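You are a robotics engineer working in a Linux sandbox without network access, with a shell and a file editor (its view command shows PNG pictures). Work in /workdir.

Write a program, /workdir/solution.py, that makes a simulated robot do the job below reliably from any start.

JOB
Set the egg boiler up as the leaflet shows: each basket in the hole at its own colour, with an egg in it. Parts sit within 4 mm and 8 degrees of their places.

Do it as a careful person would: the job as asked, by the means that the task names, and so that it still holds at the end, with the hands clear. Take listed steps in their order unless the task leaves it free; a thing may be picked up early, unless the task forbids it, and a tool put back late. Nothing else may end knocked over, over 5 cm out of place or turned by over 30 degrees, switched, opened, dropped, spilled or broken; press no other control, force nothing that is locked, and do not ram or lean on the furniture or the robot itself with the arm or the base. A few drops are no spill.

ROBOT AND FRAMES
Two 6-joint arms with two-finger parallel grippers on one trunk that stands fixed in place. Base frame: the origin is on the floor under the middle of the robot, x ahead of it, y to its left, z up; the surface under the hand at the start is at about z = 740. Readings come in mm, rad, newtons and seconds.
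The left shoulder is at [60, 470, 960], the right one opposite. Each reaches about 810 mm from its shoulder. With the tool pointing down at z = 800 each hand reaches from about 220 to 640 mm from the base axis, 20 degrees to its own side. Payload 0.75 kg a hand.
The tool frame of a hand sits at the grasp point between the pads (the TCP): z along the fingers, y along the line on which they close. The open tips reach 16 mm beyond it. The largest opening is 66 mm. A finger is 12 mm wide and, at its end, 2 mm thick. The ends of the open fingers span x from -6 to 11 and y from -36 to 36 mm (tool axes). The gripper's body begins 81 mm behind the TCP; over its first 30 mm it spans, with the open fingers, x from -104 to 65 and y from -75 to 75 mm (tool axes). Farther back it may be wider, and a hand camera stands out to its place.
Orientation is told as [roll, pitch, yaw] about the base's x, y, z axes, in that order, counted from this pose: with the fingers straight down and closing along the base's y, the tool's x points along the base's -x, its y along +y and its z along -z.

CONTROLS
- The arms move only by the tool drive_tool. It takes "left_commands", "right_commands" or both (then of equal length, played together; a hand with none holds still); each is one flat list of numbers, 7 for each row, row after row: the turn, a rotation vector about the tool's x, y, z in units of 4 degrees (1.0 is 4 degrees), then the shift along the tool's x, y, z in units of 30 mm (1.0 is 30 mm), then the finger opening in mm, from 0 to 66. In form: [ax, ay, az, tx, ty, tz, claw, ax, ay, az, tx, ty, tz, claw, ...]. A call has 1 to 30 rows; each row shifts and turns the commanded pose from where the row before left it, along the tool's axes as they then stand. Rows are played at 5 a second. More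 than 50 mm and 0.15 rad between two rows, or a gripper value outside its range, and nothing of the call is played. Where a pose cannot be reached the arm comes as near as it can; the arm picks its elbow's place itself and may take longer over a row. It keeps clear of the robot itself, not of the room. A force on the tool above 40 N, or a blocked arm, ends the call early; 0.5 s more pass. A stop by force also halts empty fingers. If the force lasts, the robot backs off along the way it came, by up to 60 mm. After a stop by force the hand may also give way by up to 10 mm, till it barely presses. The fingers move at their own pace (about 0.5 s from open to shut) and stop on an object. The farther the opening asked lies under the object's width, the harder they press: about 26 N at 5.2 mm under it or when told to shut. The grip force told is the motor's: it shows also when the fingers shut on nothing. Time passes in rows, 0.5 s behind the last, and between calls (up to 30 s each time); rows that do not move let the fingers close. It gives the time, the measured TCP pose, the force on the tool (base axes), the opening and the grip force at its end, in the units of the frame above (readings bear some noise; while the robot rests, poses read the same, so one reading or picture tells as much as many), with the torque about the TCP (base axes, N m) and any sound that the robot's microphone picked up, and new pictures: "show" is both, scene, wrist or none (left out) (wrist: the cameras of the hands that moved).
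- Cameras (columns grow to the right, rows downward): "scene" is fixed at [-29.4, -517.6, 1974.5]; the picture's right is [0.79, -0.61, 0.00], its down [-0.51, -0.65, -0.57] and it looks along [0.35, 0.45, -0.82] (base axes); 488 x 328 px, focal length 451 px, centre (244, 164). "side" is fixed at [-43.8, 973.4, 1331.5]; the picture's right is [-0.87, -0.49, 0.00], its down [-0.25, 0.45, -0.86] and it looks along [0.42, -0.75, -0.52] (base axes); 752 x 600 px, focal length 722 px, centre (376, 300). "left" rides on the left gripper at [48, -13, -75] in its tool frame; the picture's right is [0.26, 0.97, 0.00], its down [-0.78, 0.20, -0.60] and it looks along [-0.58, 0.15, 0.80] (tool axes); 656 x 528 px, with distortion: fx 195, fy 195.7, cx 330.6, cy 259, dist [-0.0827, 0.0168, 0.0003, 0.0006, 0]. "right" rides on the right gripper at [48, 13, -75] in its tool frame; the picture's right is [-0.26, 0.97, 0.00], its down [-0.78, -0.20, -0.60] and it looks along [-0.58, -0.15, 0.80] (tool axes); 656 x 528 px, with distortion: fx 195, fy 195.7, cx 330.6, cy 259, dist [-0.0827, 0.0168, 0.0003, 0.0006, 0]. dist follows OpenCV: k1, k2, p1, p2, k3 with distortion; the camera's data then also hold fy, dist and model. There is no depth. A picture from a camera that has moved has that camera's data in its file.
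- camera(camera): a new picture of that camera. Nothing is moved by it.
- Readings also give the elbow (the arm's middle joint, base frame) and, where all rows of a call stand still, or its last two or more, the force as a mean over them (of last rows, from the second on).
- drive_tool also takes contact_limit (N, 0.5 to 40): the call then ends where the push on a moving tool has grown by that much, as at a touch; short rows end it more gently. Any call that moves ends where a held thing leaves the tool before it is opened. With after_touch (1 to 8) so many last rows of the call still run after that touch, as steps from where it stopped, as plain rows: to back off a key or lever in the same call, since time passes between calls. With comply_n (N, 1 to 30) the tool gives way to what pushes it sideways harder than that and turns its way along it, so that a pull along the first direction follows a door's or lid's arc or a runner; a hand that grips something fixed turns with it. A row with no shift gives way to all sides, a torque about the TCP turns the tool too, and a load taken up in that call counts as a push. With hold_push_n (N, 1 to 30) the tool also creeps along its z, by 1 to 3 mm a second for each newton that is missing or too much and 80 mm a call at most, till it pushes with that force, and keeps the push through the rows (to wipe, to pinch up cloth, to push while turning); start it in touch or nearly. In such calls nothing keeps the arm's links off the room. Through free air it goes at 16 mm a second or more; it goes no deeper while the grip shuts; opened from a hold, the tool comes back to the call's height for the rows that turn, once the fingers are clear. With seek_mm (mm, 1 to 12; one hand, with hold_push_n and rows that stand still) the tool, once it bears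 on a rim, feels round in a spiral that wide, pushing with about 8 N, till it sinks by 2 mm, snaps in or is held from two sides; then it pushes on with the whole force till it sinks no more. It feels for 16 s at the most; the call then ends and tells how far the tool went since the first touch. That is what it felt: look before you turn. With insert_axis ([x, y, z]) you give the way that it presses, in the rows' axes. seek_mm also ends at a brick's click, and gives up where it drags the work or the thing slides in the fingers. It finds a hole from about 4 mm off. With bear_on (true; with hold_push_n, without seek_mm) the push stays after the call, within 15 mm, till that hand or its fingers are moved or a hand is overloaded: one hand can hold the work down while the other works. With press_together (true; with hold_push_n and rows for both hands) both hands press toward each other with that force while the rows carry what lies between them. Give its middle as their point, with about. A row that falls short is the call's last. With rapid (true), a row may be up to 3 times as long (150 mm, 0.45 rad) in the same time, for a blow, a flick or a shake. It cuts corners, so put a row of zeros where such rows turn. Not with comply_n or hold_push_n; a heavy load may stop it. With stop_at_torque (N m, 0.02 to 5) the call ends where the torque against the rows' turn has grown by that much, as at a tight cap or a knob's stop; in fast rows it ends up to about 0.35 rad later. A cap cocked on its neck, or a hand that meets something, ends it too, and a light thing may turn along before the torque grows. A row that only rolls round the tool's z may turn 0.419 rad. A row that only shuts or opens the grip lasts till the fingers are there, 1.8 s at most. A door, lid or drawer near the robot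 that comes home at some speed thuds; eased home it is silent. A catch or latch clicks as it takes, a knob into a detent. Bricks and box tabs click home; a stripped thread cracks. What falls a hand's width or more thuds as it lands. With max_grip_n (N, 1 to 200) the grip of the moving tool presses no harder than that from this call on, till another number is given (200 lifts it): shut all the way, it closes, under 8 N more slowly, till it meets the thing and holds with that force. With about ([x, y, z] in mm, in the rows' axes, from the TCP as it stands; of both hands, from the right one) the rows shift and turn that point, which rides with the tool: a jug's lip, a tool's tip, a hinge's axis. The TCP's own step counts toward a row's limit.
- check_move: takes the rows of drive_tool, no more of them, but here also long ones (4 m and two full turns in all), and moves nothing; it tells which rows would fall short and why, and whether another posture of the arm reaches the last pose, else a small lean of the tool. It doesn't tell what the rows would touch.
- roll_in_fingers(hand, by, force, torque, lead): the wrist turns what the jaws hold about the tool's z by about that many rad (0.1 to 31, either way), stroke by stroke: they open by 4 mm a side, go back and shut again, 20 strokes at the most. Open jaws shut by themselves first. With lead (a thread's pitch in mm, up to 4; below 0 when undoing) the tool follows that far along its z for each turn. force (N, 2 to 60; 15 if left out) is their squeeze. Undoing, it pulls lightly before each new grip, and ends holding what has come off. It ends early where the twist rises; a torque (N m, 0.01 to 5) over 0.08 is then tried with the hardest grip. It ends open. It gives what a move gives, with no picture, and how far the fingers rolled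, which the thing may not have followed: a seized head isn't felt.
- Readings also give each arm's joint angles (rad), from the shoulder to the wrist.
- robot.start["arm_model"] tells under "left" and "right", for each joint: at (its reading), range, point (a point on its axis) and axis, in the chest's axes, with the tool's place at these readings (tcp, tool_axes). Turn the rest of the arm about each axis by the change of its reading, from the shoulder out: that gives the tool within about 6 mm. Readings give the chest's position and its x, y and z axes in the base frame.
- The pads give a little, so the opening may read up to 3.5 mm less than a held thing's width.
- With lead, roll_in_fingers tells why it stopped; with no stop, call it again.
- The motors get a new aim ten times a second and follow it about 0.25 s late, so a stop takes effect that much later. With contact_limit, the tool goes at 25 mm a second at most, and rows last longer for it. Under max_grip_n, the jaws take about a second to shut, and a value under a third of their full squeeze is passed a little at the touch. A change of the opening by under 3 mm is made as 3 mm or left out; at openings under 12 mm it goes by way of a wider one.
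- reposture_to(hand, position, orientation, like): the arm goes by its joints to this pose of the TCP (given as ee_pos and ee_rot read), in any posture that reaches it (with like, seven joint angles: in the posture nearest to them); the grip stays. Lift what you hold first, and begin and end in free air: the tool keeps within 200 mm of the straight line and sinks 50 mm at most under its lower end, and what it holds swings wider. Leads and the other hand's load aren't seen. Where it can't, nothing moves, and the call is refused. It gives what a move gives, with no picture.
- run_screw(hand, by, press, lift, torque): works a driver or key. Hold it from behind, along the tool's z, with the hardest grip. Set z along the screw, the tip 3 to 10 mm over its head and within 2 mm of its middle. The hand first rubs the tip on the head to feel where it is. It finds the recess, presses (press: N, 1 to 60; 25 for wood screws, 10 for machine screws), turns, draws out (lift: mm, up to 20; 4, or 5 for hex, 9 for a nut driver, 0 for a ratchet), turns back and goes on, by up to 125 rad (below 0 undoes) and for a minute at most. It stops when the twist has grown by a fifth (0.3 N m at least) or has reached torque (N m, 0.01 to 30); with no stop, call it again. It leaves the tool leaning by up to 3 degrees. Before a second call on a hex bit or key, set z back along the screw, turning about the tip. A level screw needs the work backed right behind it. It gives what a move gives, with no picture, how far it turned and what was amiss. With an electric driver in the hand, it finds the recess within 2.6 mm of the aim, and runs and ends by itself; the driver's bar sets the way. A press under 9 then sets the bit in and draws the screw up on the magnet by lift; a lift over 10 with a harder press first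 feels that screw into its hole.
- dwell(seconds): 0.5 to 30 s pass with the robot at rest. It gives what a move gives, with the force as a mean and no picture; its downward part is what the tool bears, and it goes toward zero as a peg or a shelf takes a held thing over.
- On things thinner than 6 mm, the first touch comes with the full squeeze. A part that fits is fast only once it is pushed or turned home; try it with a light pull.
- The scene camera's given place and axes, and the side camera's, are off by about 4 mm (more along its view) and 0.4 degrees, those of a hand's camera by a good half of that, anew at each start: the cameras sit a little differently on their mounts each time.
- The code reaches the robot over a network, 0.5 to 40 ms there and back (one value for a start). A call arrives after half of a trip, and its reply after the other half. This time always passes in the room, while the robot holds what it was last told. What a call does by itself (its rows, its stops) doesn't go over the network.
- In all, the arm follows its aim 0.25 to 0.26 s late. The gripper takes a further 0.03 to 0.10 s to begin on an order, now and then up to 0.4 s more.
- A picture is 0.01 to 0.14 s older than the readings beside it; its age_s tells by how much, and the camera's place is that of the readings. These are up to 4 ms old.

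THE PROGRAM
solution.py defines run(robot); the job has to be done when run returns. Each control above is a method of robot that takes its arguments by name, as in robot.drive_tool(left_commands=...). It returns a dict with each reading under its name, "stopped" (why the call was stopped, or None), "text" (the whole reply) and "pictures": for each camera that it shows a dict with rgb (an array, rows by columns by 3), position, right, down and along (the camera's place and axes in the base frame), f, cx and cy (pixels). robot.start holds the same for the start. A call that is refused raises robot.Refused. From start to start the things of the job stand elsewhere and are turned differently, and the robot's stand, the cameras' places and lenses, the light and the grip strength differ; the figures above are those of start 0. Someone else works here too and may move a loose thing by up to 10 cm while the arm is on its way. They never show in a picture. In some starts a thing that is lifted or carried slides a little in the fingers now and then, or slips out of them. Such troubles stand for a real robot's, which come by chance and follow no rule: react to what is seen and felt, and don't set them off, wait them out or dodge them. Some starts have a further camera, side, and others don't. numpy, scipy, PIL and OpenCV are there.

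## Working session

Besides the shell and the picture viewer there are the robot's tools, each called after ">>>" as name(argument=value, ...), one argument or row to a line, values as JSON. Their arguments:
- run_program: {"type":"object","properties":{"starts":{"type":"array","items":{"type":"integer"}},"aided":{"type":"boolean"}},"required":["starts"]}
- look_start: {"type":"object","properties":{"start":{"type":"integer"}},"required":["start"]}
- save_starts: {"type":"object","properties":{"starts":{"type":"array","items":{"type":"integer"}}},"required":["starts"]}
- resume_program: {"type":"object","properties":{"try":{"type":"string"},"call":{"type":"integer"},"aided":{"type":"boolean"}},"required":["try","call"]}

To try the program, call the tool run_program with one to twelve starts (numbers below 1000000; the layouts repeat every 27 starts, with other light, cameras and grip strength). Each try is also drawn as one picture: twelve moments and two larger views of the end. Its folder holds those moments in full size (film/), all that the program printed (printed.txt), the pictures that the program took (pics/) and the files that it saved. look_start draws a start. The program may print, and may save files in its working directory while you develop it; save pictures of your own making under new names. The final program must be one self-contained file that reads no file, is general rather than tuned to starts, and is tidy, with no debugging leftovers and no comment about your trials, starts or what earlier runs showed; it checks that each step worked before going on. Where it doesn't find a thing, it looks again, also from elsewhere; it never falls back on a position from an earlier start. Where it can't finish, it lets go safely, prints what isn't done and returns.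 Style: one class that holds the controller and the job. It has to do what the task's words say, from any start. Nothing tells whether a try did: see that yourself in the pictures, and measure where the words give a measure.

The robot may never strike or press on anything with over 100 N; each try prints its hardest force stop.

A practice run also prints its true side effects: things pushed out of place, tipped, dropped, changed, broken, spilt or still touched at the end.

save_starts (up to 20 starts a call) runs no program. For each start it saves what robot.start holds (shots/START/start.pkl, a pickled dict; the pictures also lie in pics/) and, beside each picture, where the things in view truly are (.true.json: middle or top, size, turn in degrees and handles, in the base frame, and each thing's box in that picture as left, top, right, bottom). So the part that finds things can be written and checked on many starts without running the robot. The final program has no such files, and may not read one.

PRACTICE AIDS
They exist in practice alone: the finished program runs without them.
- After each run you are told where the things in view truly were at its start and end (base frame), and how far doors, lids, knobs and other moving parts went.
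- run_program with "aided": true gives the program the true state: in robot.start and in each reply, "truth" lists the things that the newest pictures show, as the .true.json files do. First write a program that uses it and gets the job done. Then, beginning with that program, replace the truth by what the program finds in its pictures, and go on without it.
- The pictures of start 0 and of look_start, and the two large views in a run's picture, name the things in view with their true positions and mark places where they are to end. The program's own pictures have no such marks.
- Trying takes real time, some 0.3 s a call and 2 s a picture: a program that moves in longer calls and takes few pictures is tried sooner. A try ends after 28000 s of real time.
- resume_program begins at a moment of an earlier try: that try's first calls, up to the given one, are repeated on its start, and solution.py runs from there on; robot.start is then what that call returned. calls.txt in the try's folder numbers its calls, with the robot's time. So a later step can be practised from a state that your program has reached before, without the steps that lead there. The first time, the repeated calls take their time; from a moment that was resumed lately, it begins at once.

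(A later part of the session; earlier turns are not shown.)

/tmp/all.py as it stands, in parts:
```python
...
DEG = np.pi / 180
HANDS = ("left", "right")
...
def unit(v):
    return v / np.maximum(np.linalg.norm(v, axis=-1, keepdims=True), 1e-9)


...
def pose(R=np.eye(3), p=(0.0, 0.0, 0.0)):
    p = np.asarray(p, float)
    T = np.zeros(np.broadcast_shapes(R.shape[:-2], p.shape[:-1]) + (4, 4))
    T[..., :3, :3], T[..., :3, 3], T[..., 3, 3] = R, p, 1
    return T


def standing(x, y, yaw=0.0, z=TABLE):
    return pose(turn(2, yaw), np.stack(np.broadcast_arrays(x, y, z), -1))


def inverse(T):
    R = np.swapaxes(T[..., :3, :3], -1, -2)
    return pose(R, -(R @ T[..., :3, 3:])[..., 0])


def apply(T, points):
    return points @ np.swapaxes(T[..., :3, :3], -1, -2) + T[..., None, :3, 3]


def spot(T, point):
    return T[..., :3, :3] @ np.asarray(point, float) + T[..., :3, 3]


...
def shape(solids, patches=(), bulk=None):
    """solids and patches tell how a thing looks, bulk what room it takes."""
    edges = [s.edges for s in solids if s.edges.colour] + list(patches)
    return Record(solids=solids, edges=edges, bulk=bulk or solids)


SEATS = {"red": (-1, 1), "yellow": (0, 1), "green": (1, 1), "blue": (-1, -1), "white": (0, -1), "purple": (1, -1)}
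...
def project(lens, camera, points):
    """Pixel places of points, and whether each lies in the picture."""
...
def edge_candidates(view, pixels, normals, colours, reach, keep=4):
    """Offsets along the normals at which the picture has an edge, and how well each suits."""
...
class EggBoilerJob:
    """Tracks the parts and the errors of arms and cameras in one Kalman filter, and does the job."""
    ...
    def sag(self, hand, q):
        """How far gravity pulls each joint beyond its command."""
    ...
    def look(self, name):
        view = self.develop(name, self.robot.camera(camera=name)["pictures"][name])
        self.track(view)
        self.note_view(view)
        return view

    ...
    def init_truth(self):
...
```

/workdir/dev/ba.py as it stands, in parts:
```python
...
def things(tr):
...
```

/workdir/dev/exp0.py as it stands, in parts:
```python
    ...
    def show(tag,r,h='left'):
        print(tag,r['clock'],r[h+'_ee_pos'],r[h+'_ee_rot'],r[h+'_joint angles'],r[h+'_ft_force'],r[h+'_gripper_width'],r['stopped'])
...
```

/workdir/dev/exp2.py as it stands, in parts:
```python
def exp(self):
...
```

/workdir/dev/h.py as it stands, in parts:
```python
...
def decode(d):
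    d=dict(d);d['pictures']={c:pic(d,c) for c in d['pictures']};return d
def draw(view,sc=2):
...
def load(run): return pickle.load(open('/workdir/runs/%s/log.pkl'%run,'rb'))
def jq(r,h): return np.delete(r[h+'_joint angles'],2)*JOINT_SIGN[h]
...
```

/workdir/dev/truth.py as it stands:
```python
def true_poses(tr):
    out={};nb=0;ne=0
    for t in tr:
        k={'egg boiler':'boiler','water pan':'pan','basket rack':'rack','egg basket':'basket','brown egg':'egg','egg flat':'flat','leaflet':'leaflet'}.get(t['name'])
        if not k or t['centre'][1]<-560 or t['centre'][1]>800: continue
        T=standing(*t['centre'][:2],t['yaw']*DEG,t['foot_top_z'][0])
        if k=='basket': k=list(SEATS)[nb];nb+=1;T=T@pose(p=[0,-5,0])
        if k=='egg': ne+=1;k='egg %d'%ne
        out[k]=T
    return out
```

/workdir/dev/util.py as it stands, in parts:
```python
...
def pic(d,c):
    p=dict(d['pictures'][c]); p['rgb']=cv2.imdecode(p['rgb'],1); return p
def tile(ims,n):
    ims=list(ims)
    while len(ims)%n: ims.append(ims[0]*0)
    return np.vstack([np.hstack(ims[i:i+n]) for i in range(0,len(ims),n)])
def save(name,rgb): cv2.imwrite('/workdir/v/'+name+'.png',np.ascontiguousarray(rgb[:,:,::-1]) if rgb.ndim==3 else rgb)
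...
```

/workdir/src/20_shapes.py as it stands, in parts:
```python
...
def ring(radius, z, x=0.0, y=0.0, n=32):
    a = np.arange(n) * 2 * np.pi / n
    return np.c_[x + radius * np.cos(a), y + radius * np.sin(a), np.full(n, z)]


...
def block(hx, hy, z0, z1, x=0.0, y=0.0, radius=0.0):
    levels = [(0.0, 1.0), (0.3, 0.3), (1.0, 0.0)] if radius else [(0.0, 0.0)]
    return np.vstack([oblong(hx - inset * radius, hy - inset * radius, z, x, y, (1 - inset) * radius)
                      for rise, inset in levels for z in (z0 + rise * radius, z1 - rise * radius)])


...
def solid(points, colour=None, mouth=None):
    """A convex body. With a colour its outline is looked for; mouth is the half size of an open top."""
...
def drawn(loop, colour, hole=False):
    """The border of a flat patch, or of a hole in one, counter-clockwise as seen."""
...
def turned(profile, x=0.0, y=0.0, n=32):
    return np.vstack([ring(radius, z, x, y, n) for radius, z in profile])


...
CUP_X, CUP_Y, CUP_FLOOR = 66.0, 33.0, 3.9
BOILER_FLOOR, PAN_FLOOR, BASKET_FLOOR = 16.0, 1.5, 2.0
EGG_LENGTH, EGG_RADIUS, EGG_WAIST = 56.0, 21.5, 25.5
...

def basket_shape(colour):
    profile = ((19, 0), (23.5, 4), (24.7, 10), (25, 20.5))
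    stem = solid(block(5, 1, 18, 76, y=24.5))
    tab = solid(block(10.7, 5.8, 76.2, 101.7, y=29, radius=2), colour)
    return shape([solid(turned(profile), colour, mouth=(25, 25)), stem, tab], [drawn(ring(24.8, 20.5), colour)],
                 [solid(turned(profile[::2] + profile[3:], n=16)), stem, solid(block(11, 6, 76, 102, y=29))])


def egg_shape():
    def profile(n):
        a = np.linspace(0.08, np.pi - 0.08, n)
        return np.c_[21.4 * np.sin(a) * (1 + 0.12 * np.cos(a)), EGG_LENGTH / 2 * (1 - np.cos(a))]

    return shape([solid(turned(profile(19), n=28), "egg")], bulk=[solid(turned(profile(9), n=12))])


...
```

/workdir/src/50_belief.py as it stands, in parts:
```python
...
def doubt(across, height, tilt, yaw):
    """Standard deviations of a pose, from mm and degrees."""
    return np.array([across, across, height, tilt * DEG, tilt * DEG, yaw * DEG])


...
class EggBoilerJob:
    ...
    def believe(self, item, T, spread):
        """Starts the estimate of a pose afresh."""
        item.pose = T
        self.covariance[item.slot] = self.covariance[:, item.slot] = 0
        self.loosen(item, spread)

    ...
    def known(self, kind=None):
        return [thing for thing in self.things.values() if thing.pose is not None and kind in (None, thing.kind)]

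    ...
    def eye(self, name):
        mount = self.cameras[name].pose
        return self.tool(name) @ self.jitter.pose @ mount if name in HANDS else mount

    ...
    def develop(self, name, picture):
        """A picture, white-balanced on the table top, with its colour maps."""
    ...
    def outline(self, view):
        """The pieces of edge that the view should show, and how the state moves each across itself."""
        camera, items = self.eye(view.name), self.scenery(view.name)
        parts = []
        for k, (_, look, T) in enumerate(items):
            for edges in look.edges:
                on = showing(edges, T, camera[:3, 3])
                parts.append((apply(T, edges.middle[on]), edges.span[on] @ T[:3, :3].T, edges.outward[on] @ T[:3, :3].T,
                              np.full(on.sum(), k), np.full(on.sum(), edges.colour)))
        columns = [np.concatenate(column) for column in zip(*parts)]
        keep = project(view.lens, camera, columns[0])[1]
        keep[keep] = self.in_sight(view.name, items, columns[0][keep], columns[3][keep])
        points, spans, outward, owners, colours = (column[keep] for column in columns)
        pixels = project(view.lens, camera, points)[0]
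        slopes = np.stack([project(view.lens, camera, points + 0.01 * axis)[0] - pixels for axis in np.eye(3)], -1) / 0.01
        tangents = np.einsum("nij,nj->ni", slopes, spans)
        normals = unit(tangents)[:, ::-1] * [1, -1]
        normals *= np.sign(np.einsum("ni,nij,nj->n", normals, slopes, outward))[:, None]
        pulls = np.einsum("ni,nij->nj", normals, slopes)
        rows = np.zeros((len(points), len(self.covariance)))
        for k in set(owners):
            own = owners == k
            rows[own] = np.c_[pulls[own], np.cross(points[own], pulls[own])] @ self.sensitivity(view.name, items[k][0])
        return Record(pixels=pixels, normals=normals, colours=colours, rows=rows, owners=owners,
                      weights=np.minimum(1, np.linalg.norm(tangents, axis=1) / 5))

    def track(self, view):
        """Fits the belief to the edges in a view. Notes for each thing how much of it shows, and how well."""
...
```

>>> run_program(
  starts=[0,21],
  aided=true,
)

```text
start 0: the program ran to its end; ended at 200 s after 203 calls; force stops 0; side effects: none; picture: runs/007_start0/film.png
truly, at the start (base frame, mm): egg boiler middle [533.0, 197.0, 774.0], turned -82.0 degrees; water pan middle [528.0, 542.0, 775.0], turned -89.0 degrees; basket rack middle [354.0, 554.0, 786.0], turned -81.0 degrees; egg basket middle [348.0, 70.0, 791.0], turned 107.0 degrees; egg basket middle [319.0, -36.0, 791.0], turned -124.0 degrees; egg basket middle [346.0, 326.0, 791.0], turned 38.0 degrees; egg basket middle [373.0, -157.0, 791.0], turned 94.0 degrees; egg basket middle [344.0, 215.0, 791.0], turned 146.0 degrees; egg basket middle [433.0, -58.0, 791.0], turned -171.0 degrees; brown egg middle [517.0, -24.0, 772.0], turned -90.0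 degrees; brown egg middle [517.0, -90.0, 772.0], turned -90.0 degrees; brown egg middle [506.0, -235.0, 768.0], turned 33.0 degrees; brown egg middle [583.0, -24.0, 772.0], turned -90.0 degrees; brown egg middle [583.0, -90.0, 772.0], turned -90.0 degrees; brown egg middle [722.0, -169.0, 768.0], turned 48.0 degrees; egg flat middle [550.0, -90.0, 749.0], turned -90.0 degrees
truly, at the end (base frame, mm): egg boiler middle [533.0, 197.0, 774.0], turned -82.0 degrees; water pan middle [528.0, 542.0, 775.0], turned -89.0 degrees; basket rack middle [354.0, 554.0, 786.0], turned -81.0 degrees; egg basket middle [348.0, 70.0, 791.0], turned 107.0 degrees; egg basket middle [319.0, -36.0, 791.0], turned -124.0 degrees; egg basket middle [346.0, 326.0, 791.0], turned 38.0 degrees; egg basket middle [373.0, -157.0, 791.0], turned 94.0 degrees; egg basket middle [344.0, 215.0, 791.0], turned 146.0 degrees; egg basket middle [433.0, -58.0, 791.0], turned -171.0 degrees; brown egg middle [517.0, -24.0, 772.0], turned -90.0 degrees; brown egg middle [517.0, -90.0, 772.0], turned -90.0 degrees; brown egg middle [506.0, -235.0, 768.0], turned 33.0 degrees; brown egg middle [583.0, -24.0, 772.0], turned -90.0 degrees; brown egg middle [583.0, -90.0, 772.0], turned -90.0 degrees; brown egg middle [722.0, -169.0, 768.0], turned 48.0 degrees; leaflet middle [823.0, 124.0, 873.0], turned -93.0 degrees
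STOP clock: 199.5
left_ee_pos: [635.0, 464.2, 900.6]
left_ee_rot: [-0.005, 0.07, -0.012]
left_ft_force: [4.1, 0.6, -1.8]
left_torque: [0.05, -0.02, -0.01]
left_gripper_width: 66.0
left_grasp_force: 0.1
left_joint angles: [0.009, 1.1, 0.0, 0.279, 0.005, 1.833, -0.003]
left_elbow: [353.9, 468.1, 1043.1]
left hand out of reach, approached as far as the arm can: row 7 (row 7: the arm is stretched; short by 12.0 mm and 0.035 rad)
right_ee_pos: [318.4, -469.5, 1142.6]
right_ee_rot: [-0.004, -0.243, 0.007]
right_ft_force: [3.9, -0.5, 2.2]
right_torque: [-0.06, 0.01, -0.02]
right_gripper_width: 66.0
right_grasp_force: 0.1
right_joint angles: [0.005, -0.456, 0.0, 1.754, -0.002, 1.6, -0.002]
right_elbow: [-19.1, -470.0, 1256.1]
left joints allow a turn about the tool's z of: [2.967, -2.967]
chest position: [-0.1, -0.1, 960.1]
chest axes: [[1.0, 0.0, 0.0], [0.0, 1.0, 0.0], [0.0, 0.0, 1.0]]
Traceback (most recent call last):
  File "solution.py", line 1067, in run
    rec.job.run()
    ~~~~~~~~~~~^^
  File "solution.py", line 1102, in exp
    self.play(h,[a+amp*x for x in (1.2,1.2,-1.1,-1.1,1,1,-.9,-.9,.8,.8,-.7,-.7,.6,.6,-.5,-.5,0,0)])
    ~~~~~~~~~^^^^^^^^^^^^^^^^^^^^^^^^^^^^^^^^^^^^^^^^^^^^^^^^^^^^^^^^^^^^^^^^^^^^^^^^^^^^^^^^^^^^^^
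  File "solution.py", line 725, in play
    raise Setback("stopped")
<run_path>.Setback: stopped

start 21: the program ran to its end; ended at 241 s after 217 calls; force stops 0; side effects: none; picture: runs/007_start21/film.png
truly, at the start (base frame, mm): egg boiler middle [475.0, 67.0, 774.0], turned -93.0 degrees; water pan middle [561.0, 480.0, 775.0], turned 121.0 degrees; basket rack middle [325.0, 391.0, 786.0], turned -93.0 degrees; egg basket middle [277.0, 1.0, 791.0], turned 4.0 degrees; egg basket middle [358.0, -248.0, 791.0], turned -64.0 degrees; egg basket middle [302.0, 164.0, 791.0], turned 93.0 degrees; egg basket middle [406.0, -386.0, 791.0], turned 93.0 degrees; egg basket middle [293.0, 83.0, 791.0], turned -104.0 degrees; egg basket middle [328.0, -139.0, 791.0], turned -58.0 degrees; brown egg middle [454.0, -127.0, 772.0], turned -90.0 degrees; brown egg middle [454.0, -193.0, 772.0], turned -90.0 degrees; brown egg middle [454.0, -259.0, 772.0], turned -90.0 degrees; brown egg middle [520.0, -128.0, 772.0], turned -90.0 degrees; brown egg middle [602.0, -216.0, 768.0], turned 157.0 degrees; brown egg middle [558.0, -401.0, 768.0], turned -171.0 degrees; egg flat middle [487.0, -193.0, 749.0], turned -90.0 degrees
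truly, at the end (base frame, mm): egg boiler middle [475.0, 67.0, 774.0], turned -93.0 degrees; water pan middle [561.0, 480.0, 775.0], turned 121.0 degrees; basket rack middle [325.0, 391.0, 786.0], turned -93.0 degrees; egg basket middle [277.0, 1.0, 791.0], turned 4.0 degrees; egg basket middle [358.0, -248.0, 791.0], turned -64.0 degrees; egg basket middle [302.0, 164.0, 791.0], turned 93.0 degrees; egg basket middle [406.0, -386.0, 791.0], turned 93.0 degrees; egg basket middle [293.0, 83.0, 791.0], turned -104.0 degrees; egg basket middle [328.0, -139.0, 791.0], turned -58.0 degrees; brown egg middle [454.0, -127.0, 772.0], turned -90.0 degrees; brown egg middle [454.0, -193.0, 772.0], turned -90.0 degrees; brown egg middle [454.0, -259.0, 772.0], turned -90.0 degrees; brown egg middle [520.0, -128.0, 772.0], turned -90.0 degrees; brown egg middle [602.0, -216.0, 768.0], turned 157.0 degrees; brown egg middle [558.0, -401.0, 768.0], turned -171.0 degrees
```

```bash
cd /workdir && cat > dev/s2.py <<'EOF'
from h import *
np.set_printoptions(precision=0,suppress=True,linewidth=250,formatter={'float':lambda x:'%3.0f'%x})
h='left'
for run in ('007_start0','007_start21'):
    first,L=load(run);job=EggBoilerJob(Record(start=decode(first)))
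    Q=np.array([jq(e['reply'],h) for e in L[4:]]);A=np.array([e['aim'][h] for e in L[4:]]);lag=(A+np.array([job.sag(h,q) for q in Q])-Q)*1e3
    print(run,Q[0]*1000)
    for k in range(4): print(*lag[1+5*k:6+5*k])
    k=21
    for j in range(6):
        n=40 if j in (1,2) else 24
        print(j,'q  ',(Q[k:k+n,j]-Q[k-1,j])*1e3);print(j,'lag',lag[k:k+n,j]);print('  others moved',np.ptp(Q[k-1:k+n],axis=0)*1e3);k+=n
    for a,b in zip(lag[k::2],lag[k+1::2]): print(a,b)
EOF
cd dev && python3 s2.py
```

```text
007_start0 [  2 988 391   2 1756   3]
[ -1 -16   1  -2   2   1] [ -1 -16   1  -2   2   1] [ -1 -16   1  -2   2   1] [ -1 -16   1  -2   2   1] [ -1 -16   1  -2   2   1]
[ -1  73 -125  -1  62  -0] [ -1  73 -123  -1  62  -0] [ -1  73 -123  -1  62  -0] [ -1  73 -123  -1  62  -0] [ -1  73 -123  -1  62  -0]
[  1 -14  -5  -2   4   1] [  1 -14  -5  -2   4  -0] [  1 -14  -5  -2   4  -0] [  1 -14  -5  -2   4  -0] [  1 -14  -5  -2   4  -0]
[  4  30 -41  -1  21  -0] [  3  28 -34  -2  16  -0] [  3  28 -34  -2  16  -0] [  3  28 -34  -2  16  -0] [  3  28 -34  -2  16  -0]
0 q   [  5   9  12  12  12  12  16  16  19  21  23  19  25  23  23  23  21  19  12  11  11  11   9   7]
0 lag [  0  -2  -3  -1   1   3   1   3   2   2   2   8   0   0  -2  -4  -4  -4   1   0  -2  -4  -4  -4]
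  others moved [ 25  42  94   3  51   5]
1 q   [  0  -5  -5  -5   0   0   0  -8  -8  -8  -1   0   7   7   7   0   0   0   0   0   0  32  39  39  39  34  34  32  34  34  32  32  67  65  63  60  60  56  53  53]
1 lag [ 29  36  38  40  37  39  41  51  53  55  50  51  46  48  50  59  61  63  65  67  65  31  22  20  18  21  19  19  15  13  13  11 -26 -26 -26 -25 -27 -25 -24 -26]
  others moved [ 21  75 172   1  91   2]
2 q   [ 13  20  21  21  21  49  42  42  42 103 109 109  86  74  74  46  42  42  93  86  72  72  72  23  39  37  37  28  27  37  41  70  76  63  20   9  11  32  32  -5]
2 lag [ 10   5   6   8  10 -16  -7  -5  -3 -62 -66 -64 -39 -25 -23   7  13  15 -34 -25 -13 -15 -17  30  12  12  10  17  16   4  -2 -33 -41 -30  11  20  16  -7  -9  26]
  others moved [ 12  46 114   5  60   3]
3 q   [  0   3   5   5   5   5  14  14  14  14  14  14  15  15  15  15  15  15  14  14   8   8   8   1]
3 lag [  1  -0  -0   2   4   6  -1   1   3   5   7   9   6   4   2  -0  -2  -4  -5  -7  -3  -5  -7  -2]
  others moved [  7  72 150  15  78   3]
4 q   [-14  -5  -5   2   7   7 -11   2   2 -11  -9 -18  -5  -7   5  12  30   5   9   9   9   9  17  16]
4 lag [ 39  32  34  29  26  28  48  37  39  54  54  65  50  50  36  27   7  30  24  22  20  18   8   7]
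  others moved [  8  32 113   5  48   3]
5 q   [  0   0   0   9   9   9   9  14  16  18  18  18  18  18  18  18  18  13  13  13  13   7   7   2]
5 lag [  2   4   6  -1   1   3   5   2   2   2   4   6   4   2  -0  -2  -4  -1  -3  -5  -7  -3  -5  -2]
  others moved [  2  40  27   5  17  18]
[ -1  62 -105  -3  49  -0] [  1  11 -33  -3  19  -3]
007_start21 [  2 339 1553   2 1255   7]
[ -1   9  11  -1  -8  -4] [ -1   9  11  -1  -8  -4] [ -1   9  11  -1  -8  -4] [ -1   9  11  -1  -8  -4] [ -1   9  11  -1  -8  -4]
[ -1 -20  -3  -1   2  -4] [ -1 -20  -3  -1  -0  -4] [ -1 -20  -3  -1  -0  -4] [ -1 -20  -3  -1  -0  -4] [ -1 -20  -3  -1  -0  -4]
[ -1  11   8  -1  -5  -4] [ -1  11   8  -1  -5  -4] [ -1  11   8  -1  -5  -4] [ -1  11   8  -1  -5  -4] [ -1  11   8  -1  -5  -4]
[ -1 -16  -5  -1  -1  -4] [ -1 -16  -5  -1  -1  -4] [ -1 -16  -5  -1  -1  -4] [ -1 -16  -5  -1  -1  -4] [ -1 -16  -5  -1  -1  -4]
0 q   [  0   0   0   3   5   5   7  10  10  12  15  15  17  17  17  14  12  12  12  10   8   8   3   1]
0 lag [  1   3   5   4   4   6   6   5   7   7   6   8   4   2   0   1   1  -1  -3  -3  -3  -5  -2  -2]
  others moved [ 17   7   4   5   3   9]
1 q   [  0   0   0   0   0   0   0   0   0   0   0   0   7   7   7   9  11  11  12  19  19  19  19  19  19  19  19  19  19  19  19  19  19  14  14  14  12  12   7   7]
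1 lag [ -7  -5  -3  -1   1   3   5   7   9  11  13  15  10  12  14  14  14  16  17  12  10   8   6   4   2   0  -2  -4  -6  -8 -10 -12 -14 -11 -13 -15 -15 -17 -14 -16]
  others moved [  1  19   4   3  10   5]
2 q   [  0   0   0   1   3   7   7  10  12  15  17  17  17  22  22  24  28  29  35  35  35  35  35  35  35  35  29  29  24  19  19  19  19  14  12   5   3  -2  -2  -7]
2 lag [ -3  -1   1   2   2   0   2   1   1   0   0   2   4   1   3   3   1   2  -2   0  -2  -4  -6  -8 -10 -12  -8 -10  -7  -4  -6  -8 -10  -7  -7  -2  -2   1  -1   2]
  others moved [  2   7  42   3  14   6]
3 q   [  0   0   0   5   5  10  10  10  15  15  21  21  21  21  21  21  21  21  12  10  10  10   1   1]
3 lag [  1   3   5   2   4   1   3   5   2   4  -0   2  -0  -2  -4  -6  -8 -10  -3  -3  -5  -7  -0  -2]
  others moved [  0   0   1  21   9  10]
4 q   [  0   0   0   0   0   0   0   0  10  10  10  10  10  10  10  10  10   7   7   7   3   3   3   2]
4 lag [ -3  -1   1   3   5   7   9  11   3   5   7   9   7   5   3   1  -1  -0  -2  -4  -2  -4  -6  -7]
  others moved [  0   3   6   3  10   3]
5 q   [  0   0  -2  -2   7   9   9   9  12  12  12  12  12  12  12  12  12  12   9   9   9   9   9   9]
5 lag [  0   2   6   8   1   1   3   5   4   6   8  10   8   6   4   2   0  -2  -1  -3  -5  -7  -9 -11]
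  others moved [  0   0   0   3   9  14]
[  1   3   9  -1  -2   2] [  0  -2   2  -1   3   4]
[ -2   6  -4  -4  -1  -2] [  4   3 -12  -1   5   0]
[  2 -11  -2  -2  -1   5] [  4  -1   1  -0   1   1]
[  2  12  -5   2  -1   4] [  3  -7  -0  -1   7   6]
[  3   9 -11  -1   5   6] [  1  -1  -2  -1  -2   2]
[  3   8   0   2  -1   5] [  3  -2   8   2  -4   1]
[  9  -2  13  -1 -10   4] [ -0  -2   4   1  -1  -3]
[ -1  -5 -18  -6   6  -2] [  4  -7  10  -4  -5   9]
```

```bash
cd /workdir
cat > dev/show.py <<'EOF'
from h import *
# show.py run calls [scale] [crop]
first,L=load(sys.argv[1]);ims=[];sc=float(sys.argv[3]) if len(sys.argv)>3 else 1
crop=list(map(int,sys.argv[4].split(','))) if len(sys.argv)>4 else [0,0,656,460]
for k in sys.argv[2].split(','):
    e=L[abs(int(k))-1];c=list(e['reply']['pictures'])[0];im=pic(e['reply'],c)['rgb']
    im=np.pad(im,((0,300),(0,300),(0,0)));im=cv2.resize((255*(im/255.)**.75).astype(np.uint8),None,fx=sc,fy=sc,interpolation=cv2.INTER_CUBIC)
    if 'edges' in e and int(k)>0:
        for u,q in zip(*e['edges']): cv2.circle(im,tuple(int(x) for x in (u+.5)*sc),1 if sc>1.2 else 0,(0,255,255) if q>.5 else (255,0,255),-1)
    x0,y0,x1,y1=[int(v*sc) for v in crop];im=im[y0:y1,x0:x1].copy();cv2.putText(im,k,(3,14),0,.5,(255,255,0),1);ims.append(im)
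save('show',tile(ims,min(len(ims),max(1,1700//ims[0].shape[1]))))
EOF
cd dev && python3 show.py 006_start0 19,37,65,97,674,677 1.6 60,0,580,340; grep -E "route|placed|release|in hand" ../runs/006_start0/printed.txt | sed -n 9,40p
```

```text
[68 73] route red left 0.35 12
[79 87] in hand [-0.4  1.   0.8 -0.3 -0.1 -1.7]
[97 108] release [-2.4  0.1 -1.1 -0.1  0.4 -0.2] [-6.0, 2.9, -0.8]
[100 111] placed [-2.   1.6 -3.   0.4 -0.2 -0.5]
[100 111] route yellow left 0.58 12
[112 124] in hand [ 1.   0.1 -0.3 -0.2  0.5  0.7]
[127 140] release [-0.8  0.3 -0.4  0.4  0.6 -0.2] [-9.7, 3.2, 0.1]
[130 144] placed [-0.5 -0.1  0.4  0.9  0.5  0.4]
[130 144] route green left 0.84 12
[142 157] in hand [-0.7 -0.9 -1.3  0.9 -0.5  0.8]
[165 180] release [ 0.6  1.8 10.1  3.9 -0.  -2.7] [5.4, -4.8, 16.3]
[168 183] placed [-0.9  3.7  7.4  5.1  5.  -2.5]
[168 183] route blue left 1.48 12
[184 199] in hand [ 1.6  0.2  0.9 -0.   0.7 -0. ]
[194 213] release [ 0.5 -1.2  0.4 -1.  -0.1  1.5] [0.5, 0.3, 1.5]
[197 216] placed [ 1.2 -1.4 -3.   0.5 -0.2  3.9]
[197 216] route white left 0.31 12
[207 227] in hand [-1.4  1.3  0.9 -0.4 -2.1 -3.5]
[222 243] release [-1.1  1.6 -1.8  0.3  0.1 -0.2] [-3.4, 2.2, 0.0]
[225 246] placed [-3.1  1.  -2.2 -0.6  1.1 -1.2]
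[225 246] route purple right 3.25 12
[236 265] in hand [-3.5  0.2  1.6  0.2 -1.1 -2.1]
[248 276] release [-1.6 -0.3 -1.  -0.2  0.2  0.4] [0.4, -0.4, 2.3]
[251 280] placed [-2.2  0.6 -4.9 -0.1  0.1  1. ]
[251 280] route purple left 0.34 12
[263 299] in hand [ 1.3  0.4 -5.7 -0.1 -0.8  2.1]
[277 318] release [-0.2 -0.7  1.7  0.1 -0.2 -0.2] [-4.8, 3.8, 6.3]
[280 321] placed [ 0.1  1.1 -3.5  0.5  0.1  1.6]
[280 321] route egg 1 left 7.12 43
[302 349] in hand [ 0.9 -0.1 -1.4  1.   0.4  0.1]
[310 360] release [-0.6  0.7 -0.2  1.1  0.4  0.2] [1.2, -0.7, 1.8]
[313 364] placed [-0.2  0.4 -0.7  1.6  0.4  0.2]
```

View /workdir/v/show.png

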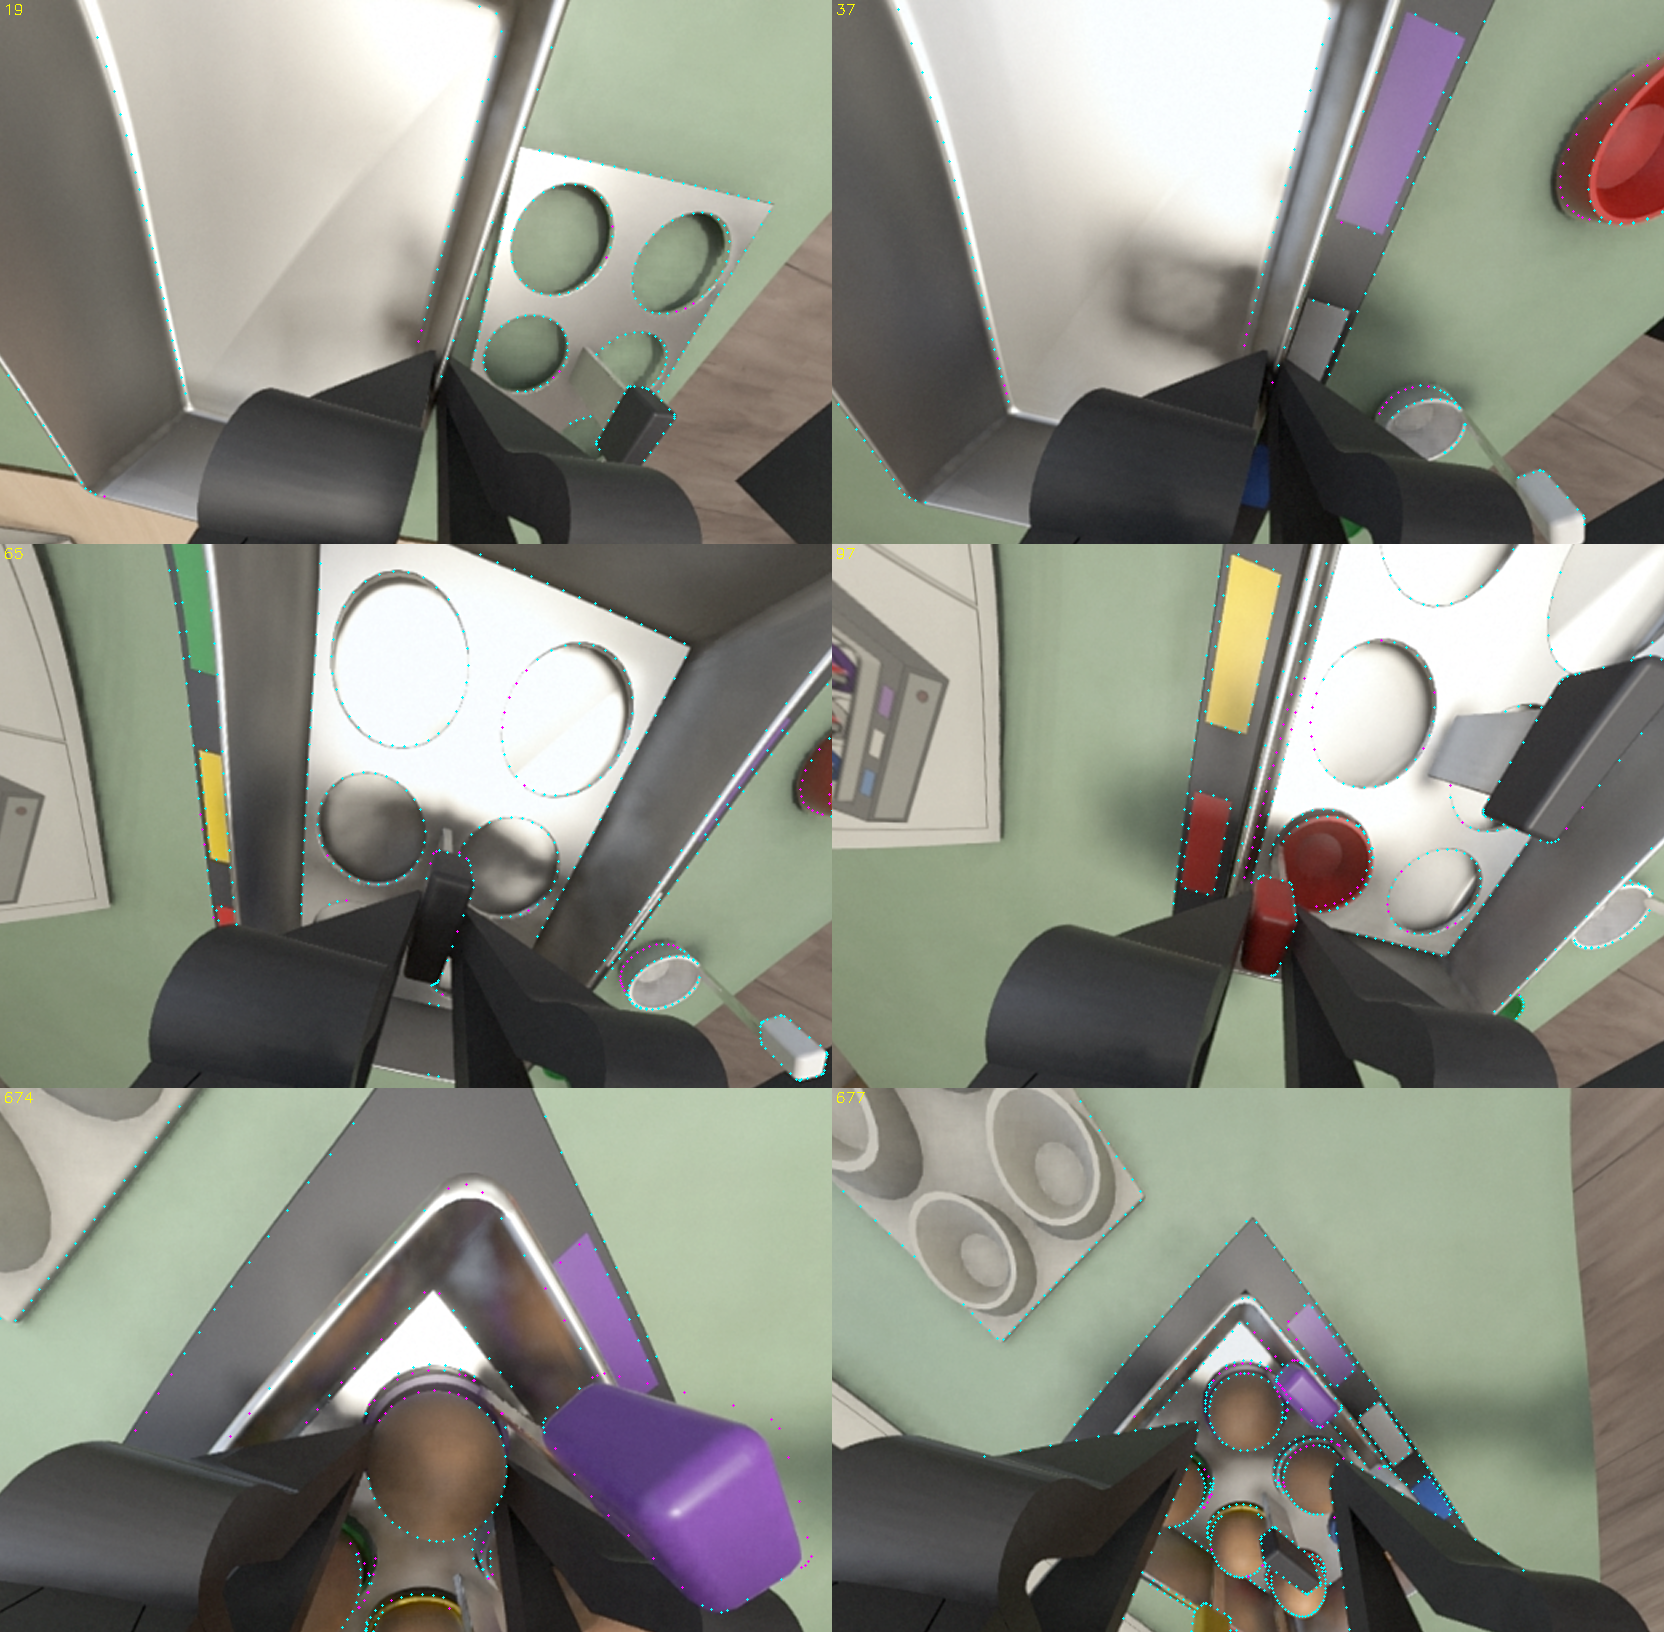

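```bash
cd /workdir && cat > dev/z1.py <<'EOF'
from h import *
C=[]
for run in ('006_start0','006_start14'):
    first,L=load(run)
    for k,e in enumerate(L):
        if 'belief' not in e: continue
        c=e['args']['camera'];p=e['reply']['pictures'][c]
        if c not in HANDS: continue
        lens=Record(fx=p['f'],fy=p['fy'],cx=p['cx'],cy=p['cy'],dist=p['dist'],width=656,height=200)
        for n in SEATS:
            T=e['belief'][n];P=spot(T,(0,0,10));uv,ok=project(lens,e['eye'],P);d=e['eye'][:3,3]-P
            if ok and uv[1]>35 and 40<uv[0]<616 and abs(T[2,3]-740)<1: C.append((np.arcsin(unit(d)[2])/DEG+np.linalg.norm(d)*.2,run,k,n,uv,np.linalg.norm(d),e,lens))
C.sort(key=lambda x:x[0]);ims=[]
for s,run,k,n,uv,d,e,lens in C[:12]:
    im=pic(e['reply'],e['args']['camera'])['rgb'];sc=400/(195*130/d)
    M=np.array([[sc,0,200-sc*uv[0]],[0,sc,150-sc*uv[1]]]);o=cv2.warpAffine((255*(im/255.)**.6).astype(np.uint8),M,(400,300),flags=cv2.INTER_CUBIC)
    for u,q in zip(*e['edges']): cv2.circle(o,tuple(int(round(x)) for x in M@[*u,1]),1,(0,255,255) if q>.5 else (255,0,255),-1)
    cv2.putText(o,'%d %s d%d el%d'%(k+1,n,d,s-d*.2),(3,14),0,.5,(255,255,0),1);ims.append(o)
save('z1',tile(ims,4))
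EOF
cd dev && python3 z1.py
```

```text
(no output)
```

View /workdir/v/z1.png

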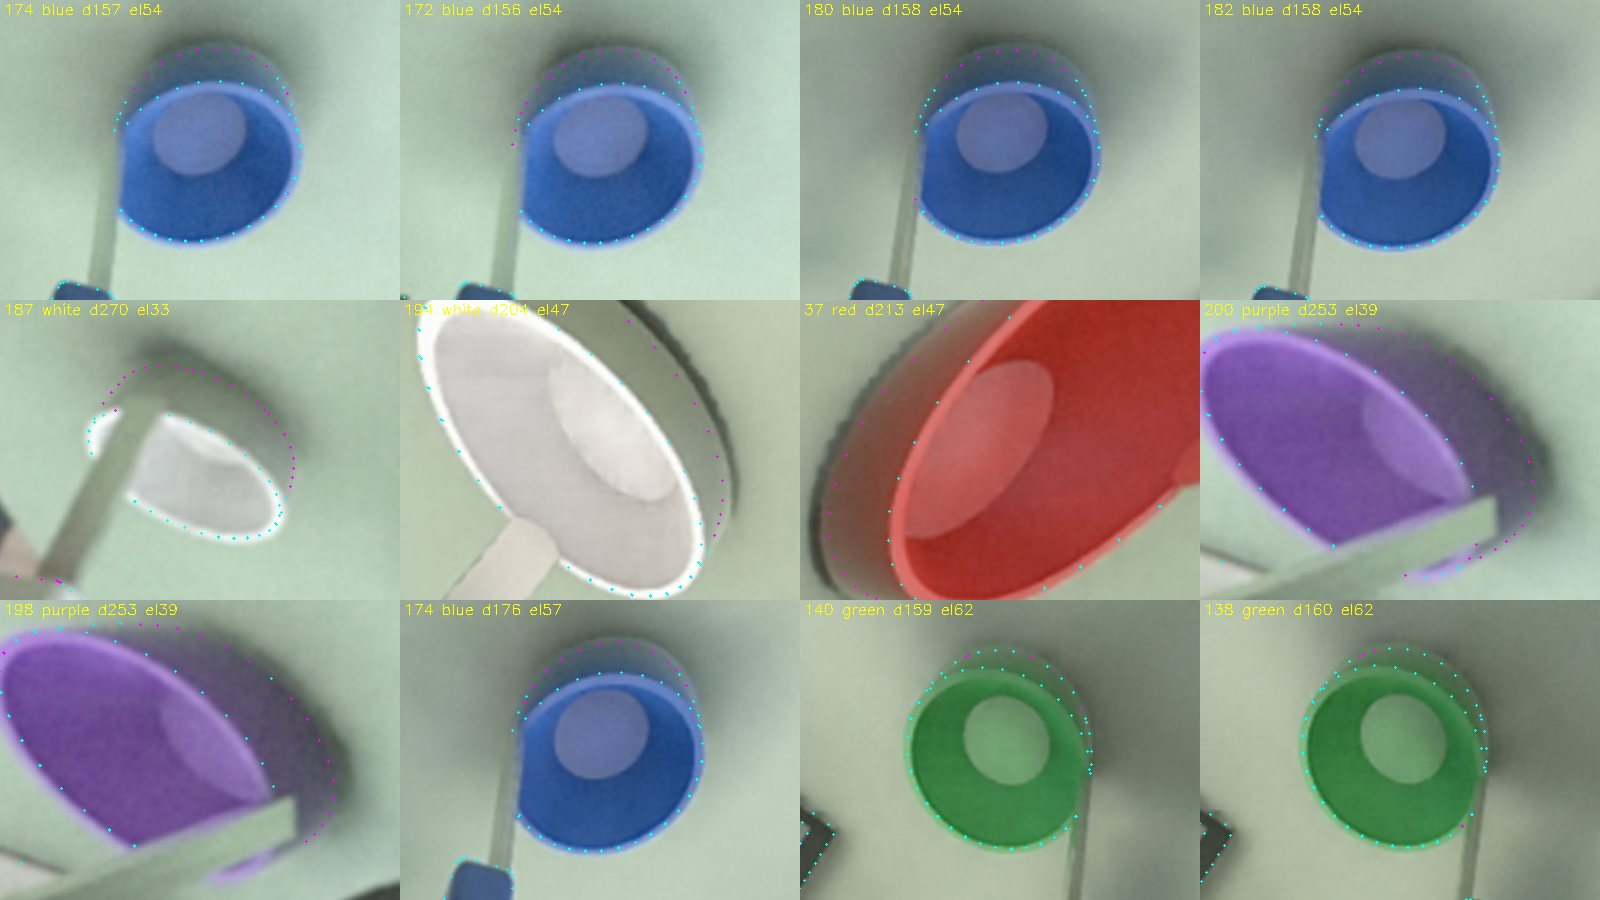

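```bash
cd /workdir && python3 - <<'EOF'
p='/workdir/src/20_shapes.py';s=open(p).read()
s=s.replace("16.0, 1.5, 2.0","20.0, 4.0, 4.0")
a=s.index("def basket_shape");b=s.index("def egg_shape")
s=s[:a]+'''def basket_shape(colour):
    profile = ((23.5, 0), (25, 22))
    stem = solid(block(5, 1, 18, 76, y=24.5))
    tab = solid(block(11, 6, 76, 102, y=29, radius=2.5), colour)
    return shape([solid(turned(profile), colour, mouth=(25, 25)), stem, tab],
                 [drawn(ring(25, 22), colour), drawn(ring(13, BASKET_FLOOR), colour)],
                 [solid(turned(profile, n=16)), stem, solid(block(11, 6, 76, 102, y=29))])


'''+s[b:]
open(p,'w').write(s)
EOF
cat > dev/fit1.py <<'EOF'
from h import *
# replays looks with only things that rest at a truth-known pose; gathers residuals in the things' frames
D=[]
for run in sys.argv[1:]:
    first,L=load(run);job=EggBoilerJob(Record(start=decode(first)));job.init_truth();last={}
    for k,e in enumerate(L):
        if 'clock' in e['reply']: job.reading=e['reply']
        if 'belief' not in e or k>330: continue
        c=e['args']['camera'];tr=e['reply']['truth'];held=False
        for n,t in job.things.items():
            if t.kind in('leaflet','flat'): continue
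            B=e['belief'][n];nm={'boiler':'egg boiler','pan':'water pan','rack':'basket rack','basket':'egg basket','egg':'brown egg'}[t.kind]
            m=[x for x in tr if x['name']==nm and np.linalg.norm(x['centre'][:2]-B[:2,3])<20]
            if not m: continue
            m=min(m,key=lambda x:abs(x['foot_top_z'][0]-B[2,3]));key=(*m['centre'],m['yaw'],m['tilt'])
            t.rest=m['tilt']==0 and min(abs(m['foot_top_z'][0]-z) for z in (740,743.9,760,764,768))<.3
            if last.get(n)!=key:
                T=standing(*m['centre'][:2],m['yaw']*DEG,m['foot_top_z'][0])@pose(p=(0,-5*(t.kind=='basket'),0))
                job.believe(t,T,doubt(.5,.1,.15,.5) if t.rest else doubt(2,2,2,1))
            last[n]=key
        v=job.develop(c,pic(e['reply'],c));job.track(v);E=job.outline(v)
        off,q=edge_candidates(v,E.pixels,E.normals,E.colours,8)
        for i,t in enumerate(job.known()):
            m=E.owners==i
            if m.any() and getattr(t,'rest',True):
                g=E.rows[m][:,t.slot][:,:3]@t.pose[:3,:3];s=np.linalg.norm(g,axis=1)
                D.append((t.kind,t.name,t.pose[2,3],apply(inverse(t.pose),E.points[m]),g/s[:,None],s,off[m],q[m],E.sets[m]))
        if k%40<2: print(k,' '.join('%s:%.2f'%(t.name[:4],t.match) for t in job.known() if t.shown>10))
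pickle.dump(D,open('/tmp/D_%s.pkl'%run,'wb'))
EOF
python3 - <<'EOF'
p='/workdir/src/50_belief.py';s=open(p).read()
s=s.replace("for edges in look.edges:\n                on","for n, edges in enumerate(look.edges):\n                on").replace("np.full(on.sum(), edges.colour)))","np.full(on.sum(), edges.colour), np.full(on.sum(), n)))").replace("owners, colours = (column","owners, colours, sets = (column").replace("rows=rows, owners=owners,","rows=rows, owners=owners, points=points, sets=sets,")
open(p,'w').write(s)
EOF
cat > dev/fit2.py <<'EOF'
from h import *
D=sum([pickle.load(open(f,'rb')) for f in glob.glob('/tmp/D_*.pkl')],[])
def get(kind,f=lambda d:True): 
    return [np.concatenate([d[i] for d in D if d[0]==kind and f(d)]) for i in range(3,9)]
def fit(tag,A,s,off,q):
    x=np.zeros(A.shape[1]);A=A*s[:,None]
    for sig in np.geomspace(3,1,12):
        k=q*np.exp(-.5*((off-(A@x)[:,None])/sig)**2);z=(k*off).sum(1)/(k.sum(1)+1e-12);w=k.sum(1)/(k.sum(1)+.15)
        x=np.linalg.solve(A.T@(A*w[:,None])+np.eye(len(x))*.5,A.T@(w*z))
    r=(off-(A@x)[:,None])/s[:,None];m=s>1.2
    print(tag,len(s),x,'found %.2f'%w.mean(),'hist',(np.histogram(r[m],np.arange(-3.25,3.3,.5),weights=q[m])[0]/max(1,m.sum())*100).astype(int))
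for kind,sets in (('basket',{0:'ring',1:'box',2:'ring',3:'ring'}),('pan',{0:'rect',1:'rect'}),('rack',{0:'box',1:'hole',7:'rect'}),('boiler',{0:'box'}),('egg',{0:'egg'})):
  for where,f in (('table',lambda d:d[2]<750),('in',lambda d:d[2]>750)):
    try: P,n,s,off,q,S=get(kind,f)
    except ValueError: continue
    for k,typ in sets.items():
        m=(S==k) if typ!='hole' else (S>=1)&(S<=6)
        p=P[m].copy();g=n[m]
        if typ=='hole': p[:,0]-=np.round(p[:,0]/63)*63;p[:,1]-=np.sign(p[:,1])*34
        rad=(unit(p*[1,1,0])*g).sum(1)
        if typ=='ring': A=np.c_[rad,g[:,2]]
        if typ=='ring' and k==0: A=np.c_[rad*(1-p[:,2]/22),rad*p[:,2]/22]
        if typ=='hole': A=np.c_[rad,g[:,2],g[:,0]*np.round(P[m][:,0]/63),g[:,1]*np.sign(P[m][:,1])]
        if typ=='rect': h=np.abs(p).max(0);A=np.c_[g[:,:2]*p[:,:2]/h[:2],g[:,2]]
        if typ=='box': u=(p-p.min(0))/np.ptp(p,axis=0);A=np.c_[g*(1-u),g*u]
        if typ=='egg': A=np.maximum(0,1-np.abs(p[:,2:]-np.linspace(0,56,8))/8)
        fit('%s %s %d %s'%(kind,where,k,typ),A,s[m],off[m],q[m])
EOF
cd dev; export OMP_NUM_THREADS=1 OPENBLAS_NUM_THREADS=1; (python3 fit1.py 006_start0 & python3 fit1.py 006_start14 >/dev/null; wait); python3 fit2.py
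```

```text
41 rack:0.85
80 boil:0.77 pan:0.73 rack:0.61 red:0.70 gree:0.73 whit:0.70
200 boil:0.85 pan:0.65 gree:0.34 whit:0.71
240 boil:0.84 flat:0.86 purp:0.71 egg :0.70
basket table 0 ring 7240 [-1.36 -0.08] found 0.66 hist [ 2  4 11  8  5  5 21 22  6  2  1  1  0]
basket table 1 box 5355 [ 0.13  0.14  0.43 -0.16 -0.31  0.1 ] found 0.74 hist [ 1  1  2  3  5 12 40 13  1  0  0  0  1]
basket table 2 ring 5678 [ 0.07 -0.5 ] found 0.76 hist [ 1  9 11  6  3  7 34 26  4  2  2  1  1]
basket table 3 ring 4902 [-0.19 -0.11] found 0.56 hist [ 0  0  0  0  1  5 13  3  1  1  2  2  2]
basket in 0 ring 2304 [ 2.36 -0.38] found 0.75 hist [ 1  3 11 15  7  5 26 29  7  4  2  1  0]
basket in 1 box 4220 [ 0.26  0.09  0.69 -0.26 -0.33 -0.01] found 0.75 hist [ 1  2  2  3  6 16 38 16  3  2  1  1  1]
basket in 2 ring 3308 [-0.1  -0.75] found 0.76 hist [ 2  8 13  7  5 13 30 19  9  5  4  3  2]
basket in 3 ring 0 [0. 0.] found nan hist [0 0 0 0 0 0 0 0 0 0 0 0 0]
pan table 0 rect 1027 [-0.09 -0.03 -0.13] found 0.82 hist [ 1  2  5 14 15 24 52 21 15  9  1  0  0]
pan table 1 rect 682 [-0.4  -0.64  1.39] found 0.56 hist [ 1  2  4  2  4  5 12  4  2  8  4  2  3]
pan in 0 rect 5612 [ 0.05  0.36 -0.22] found 0.68 hist [ 2  4  8  7  4  9 27 13  6  5  4  3  1]
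pan in 1 rect 413 [-1.67 -0.86  5.36] found 0.55 hist [ 2  1  4  4  5  2 10  7  6  2  4  0  6]
rack table 0 box 665 [-0.   -0.   -0.24  0.18 -0.14 -0.14] found 0.81 hist [ 3  2  2  4  2  8 58 11  0  1  0  1  1]
rack table 1 hole 3189 [0.08 0.06 0.09 0.01] found 0.82 hist [ 0  0  0  2  1 17 59  9  1  1  1  1  1]
rack table 7 rect 1773 [-0.14  0.06 -0.  ] found 0.83 hist [ 0  0  0  0  0 10 74  6  0  0  0  0  0]
rack in 0 box 1940 [ 0.01  0.11 -0.2  -0.08 -0.   -0.09] found 0.76 hist [ 1  1  1  2  2 11 55  6  1  2  1  1  1]
rack in 1 hole 6982 [ 0.17  0.71 -0.1   0.01] found 0.58 hist [ 1  1  1  2  4 10 15  7  3  4  3  3  3]
rack in 7 rect 4280 [0.11 0.29 0.12] found 0.68 hist [ 0  0  0  0  0  7 28  3  1  3  6  5  4]
boiler table 0 box 8898 [ 0.    0.03  0.56  0.12  0.01 -0.29] found 0.73 hist [ 0  1  2  2  2  3 55  8  0  0  1  0  0]
egg table 0 egg 11414 [ 0.1   0.04  0.24 -0.14 -0.18  0.04  0.11  0.12] found 0.71 hist [ 1  1  2  2  3  7 41 10  3  4  3  0  0]
egg in 0 egg 58 [ 0.    0.08  0.2  -0.02  0.21 -0.32  0.02  0.  ] found 0.80 hist [ 2  2  1  0  0 13 52  6  0  7  6  1  1]/workdir/dev/fit2.py:11: RuntimeWarning: Mean of empty slice.
  print(tag,len(s),x,'found %.2f'%w.mean(),'hist',(np.histogram(r[m],np.arange(-3.25,3.3,.5),weights=q[m])[0]/max(1,m.sum())*100).astype(int))
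numpy/_core/_methods.py:144: RuntimeWarning: invalid value encountered in scalar divide
  ret = ret.dtype.type(ret / rcount)
```

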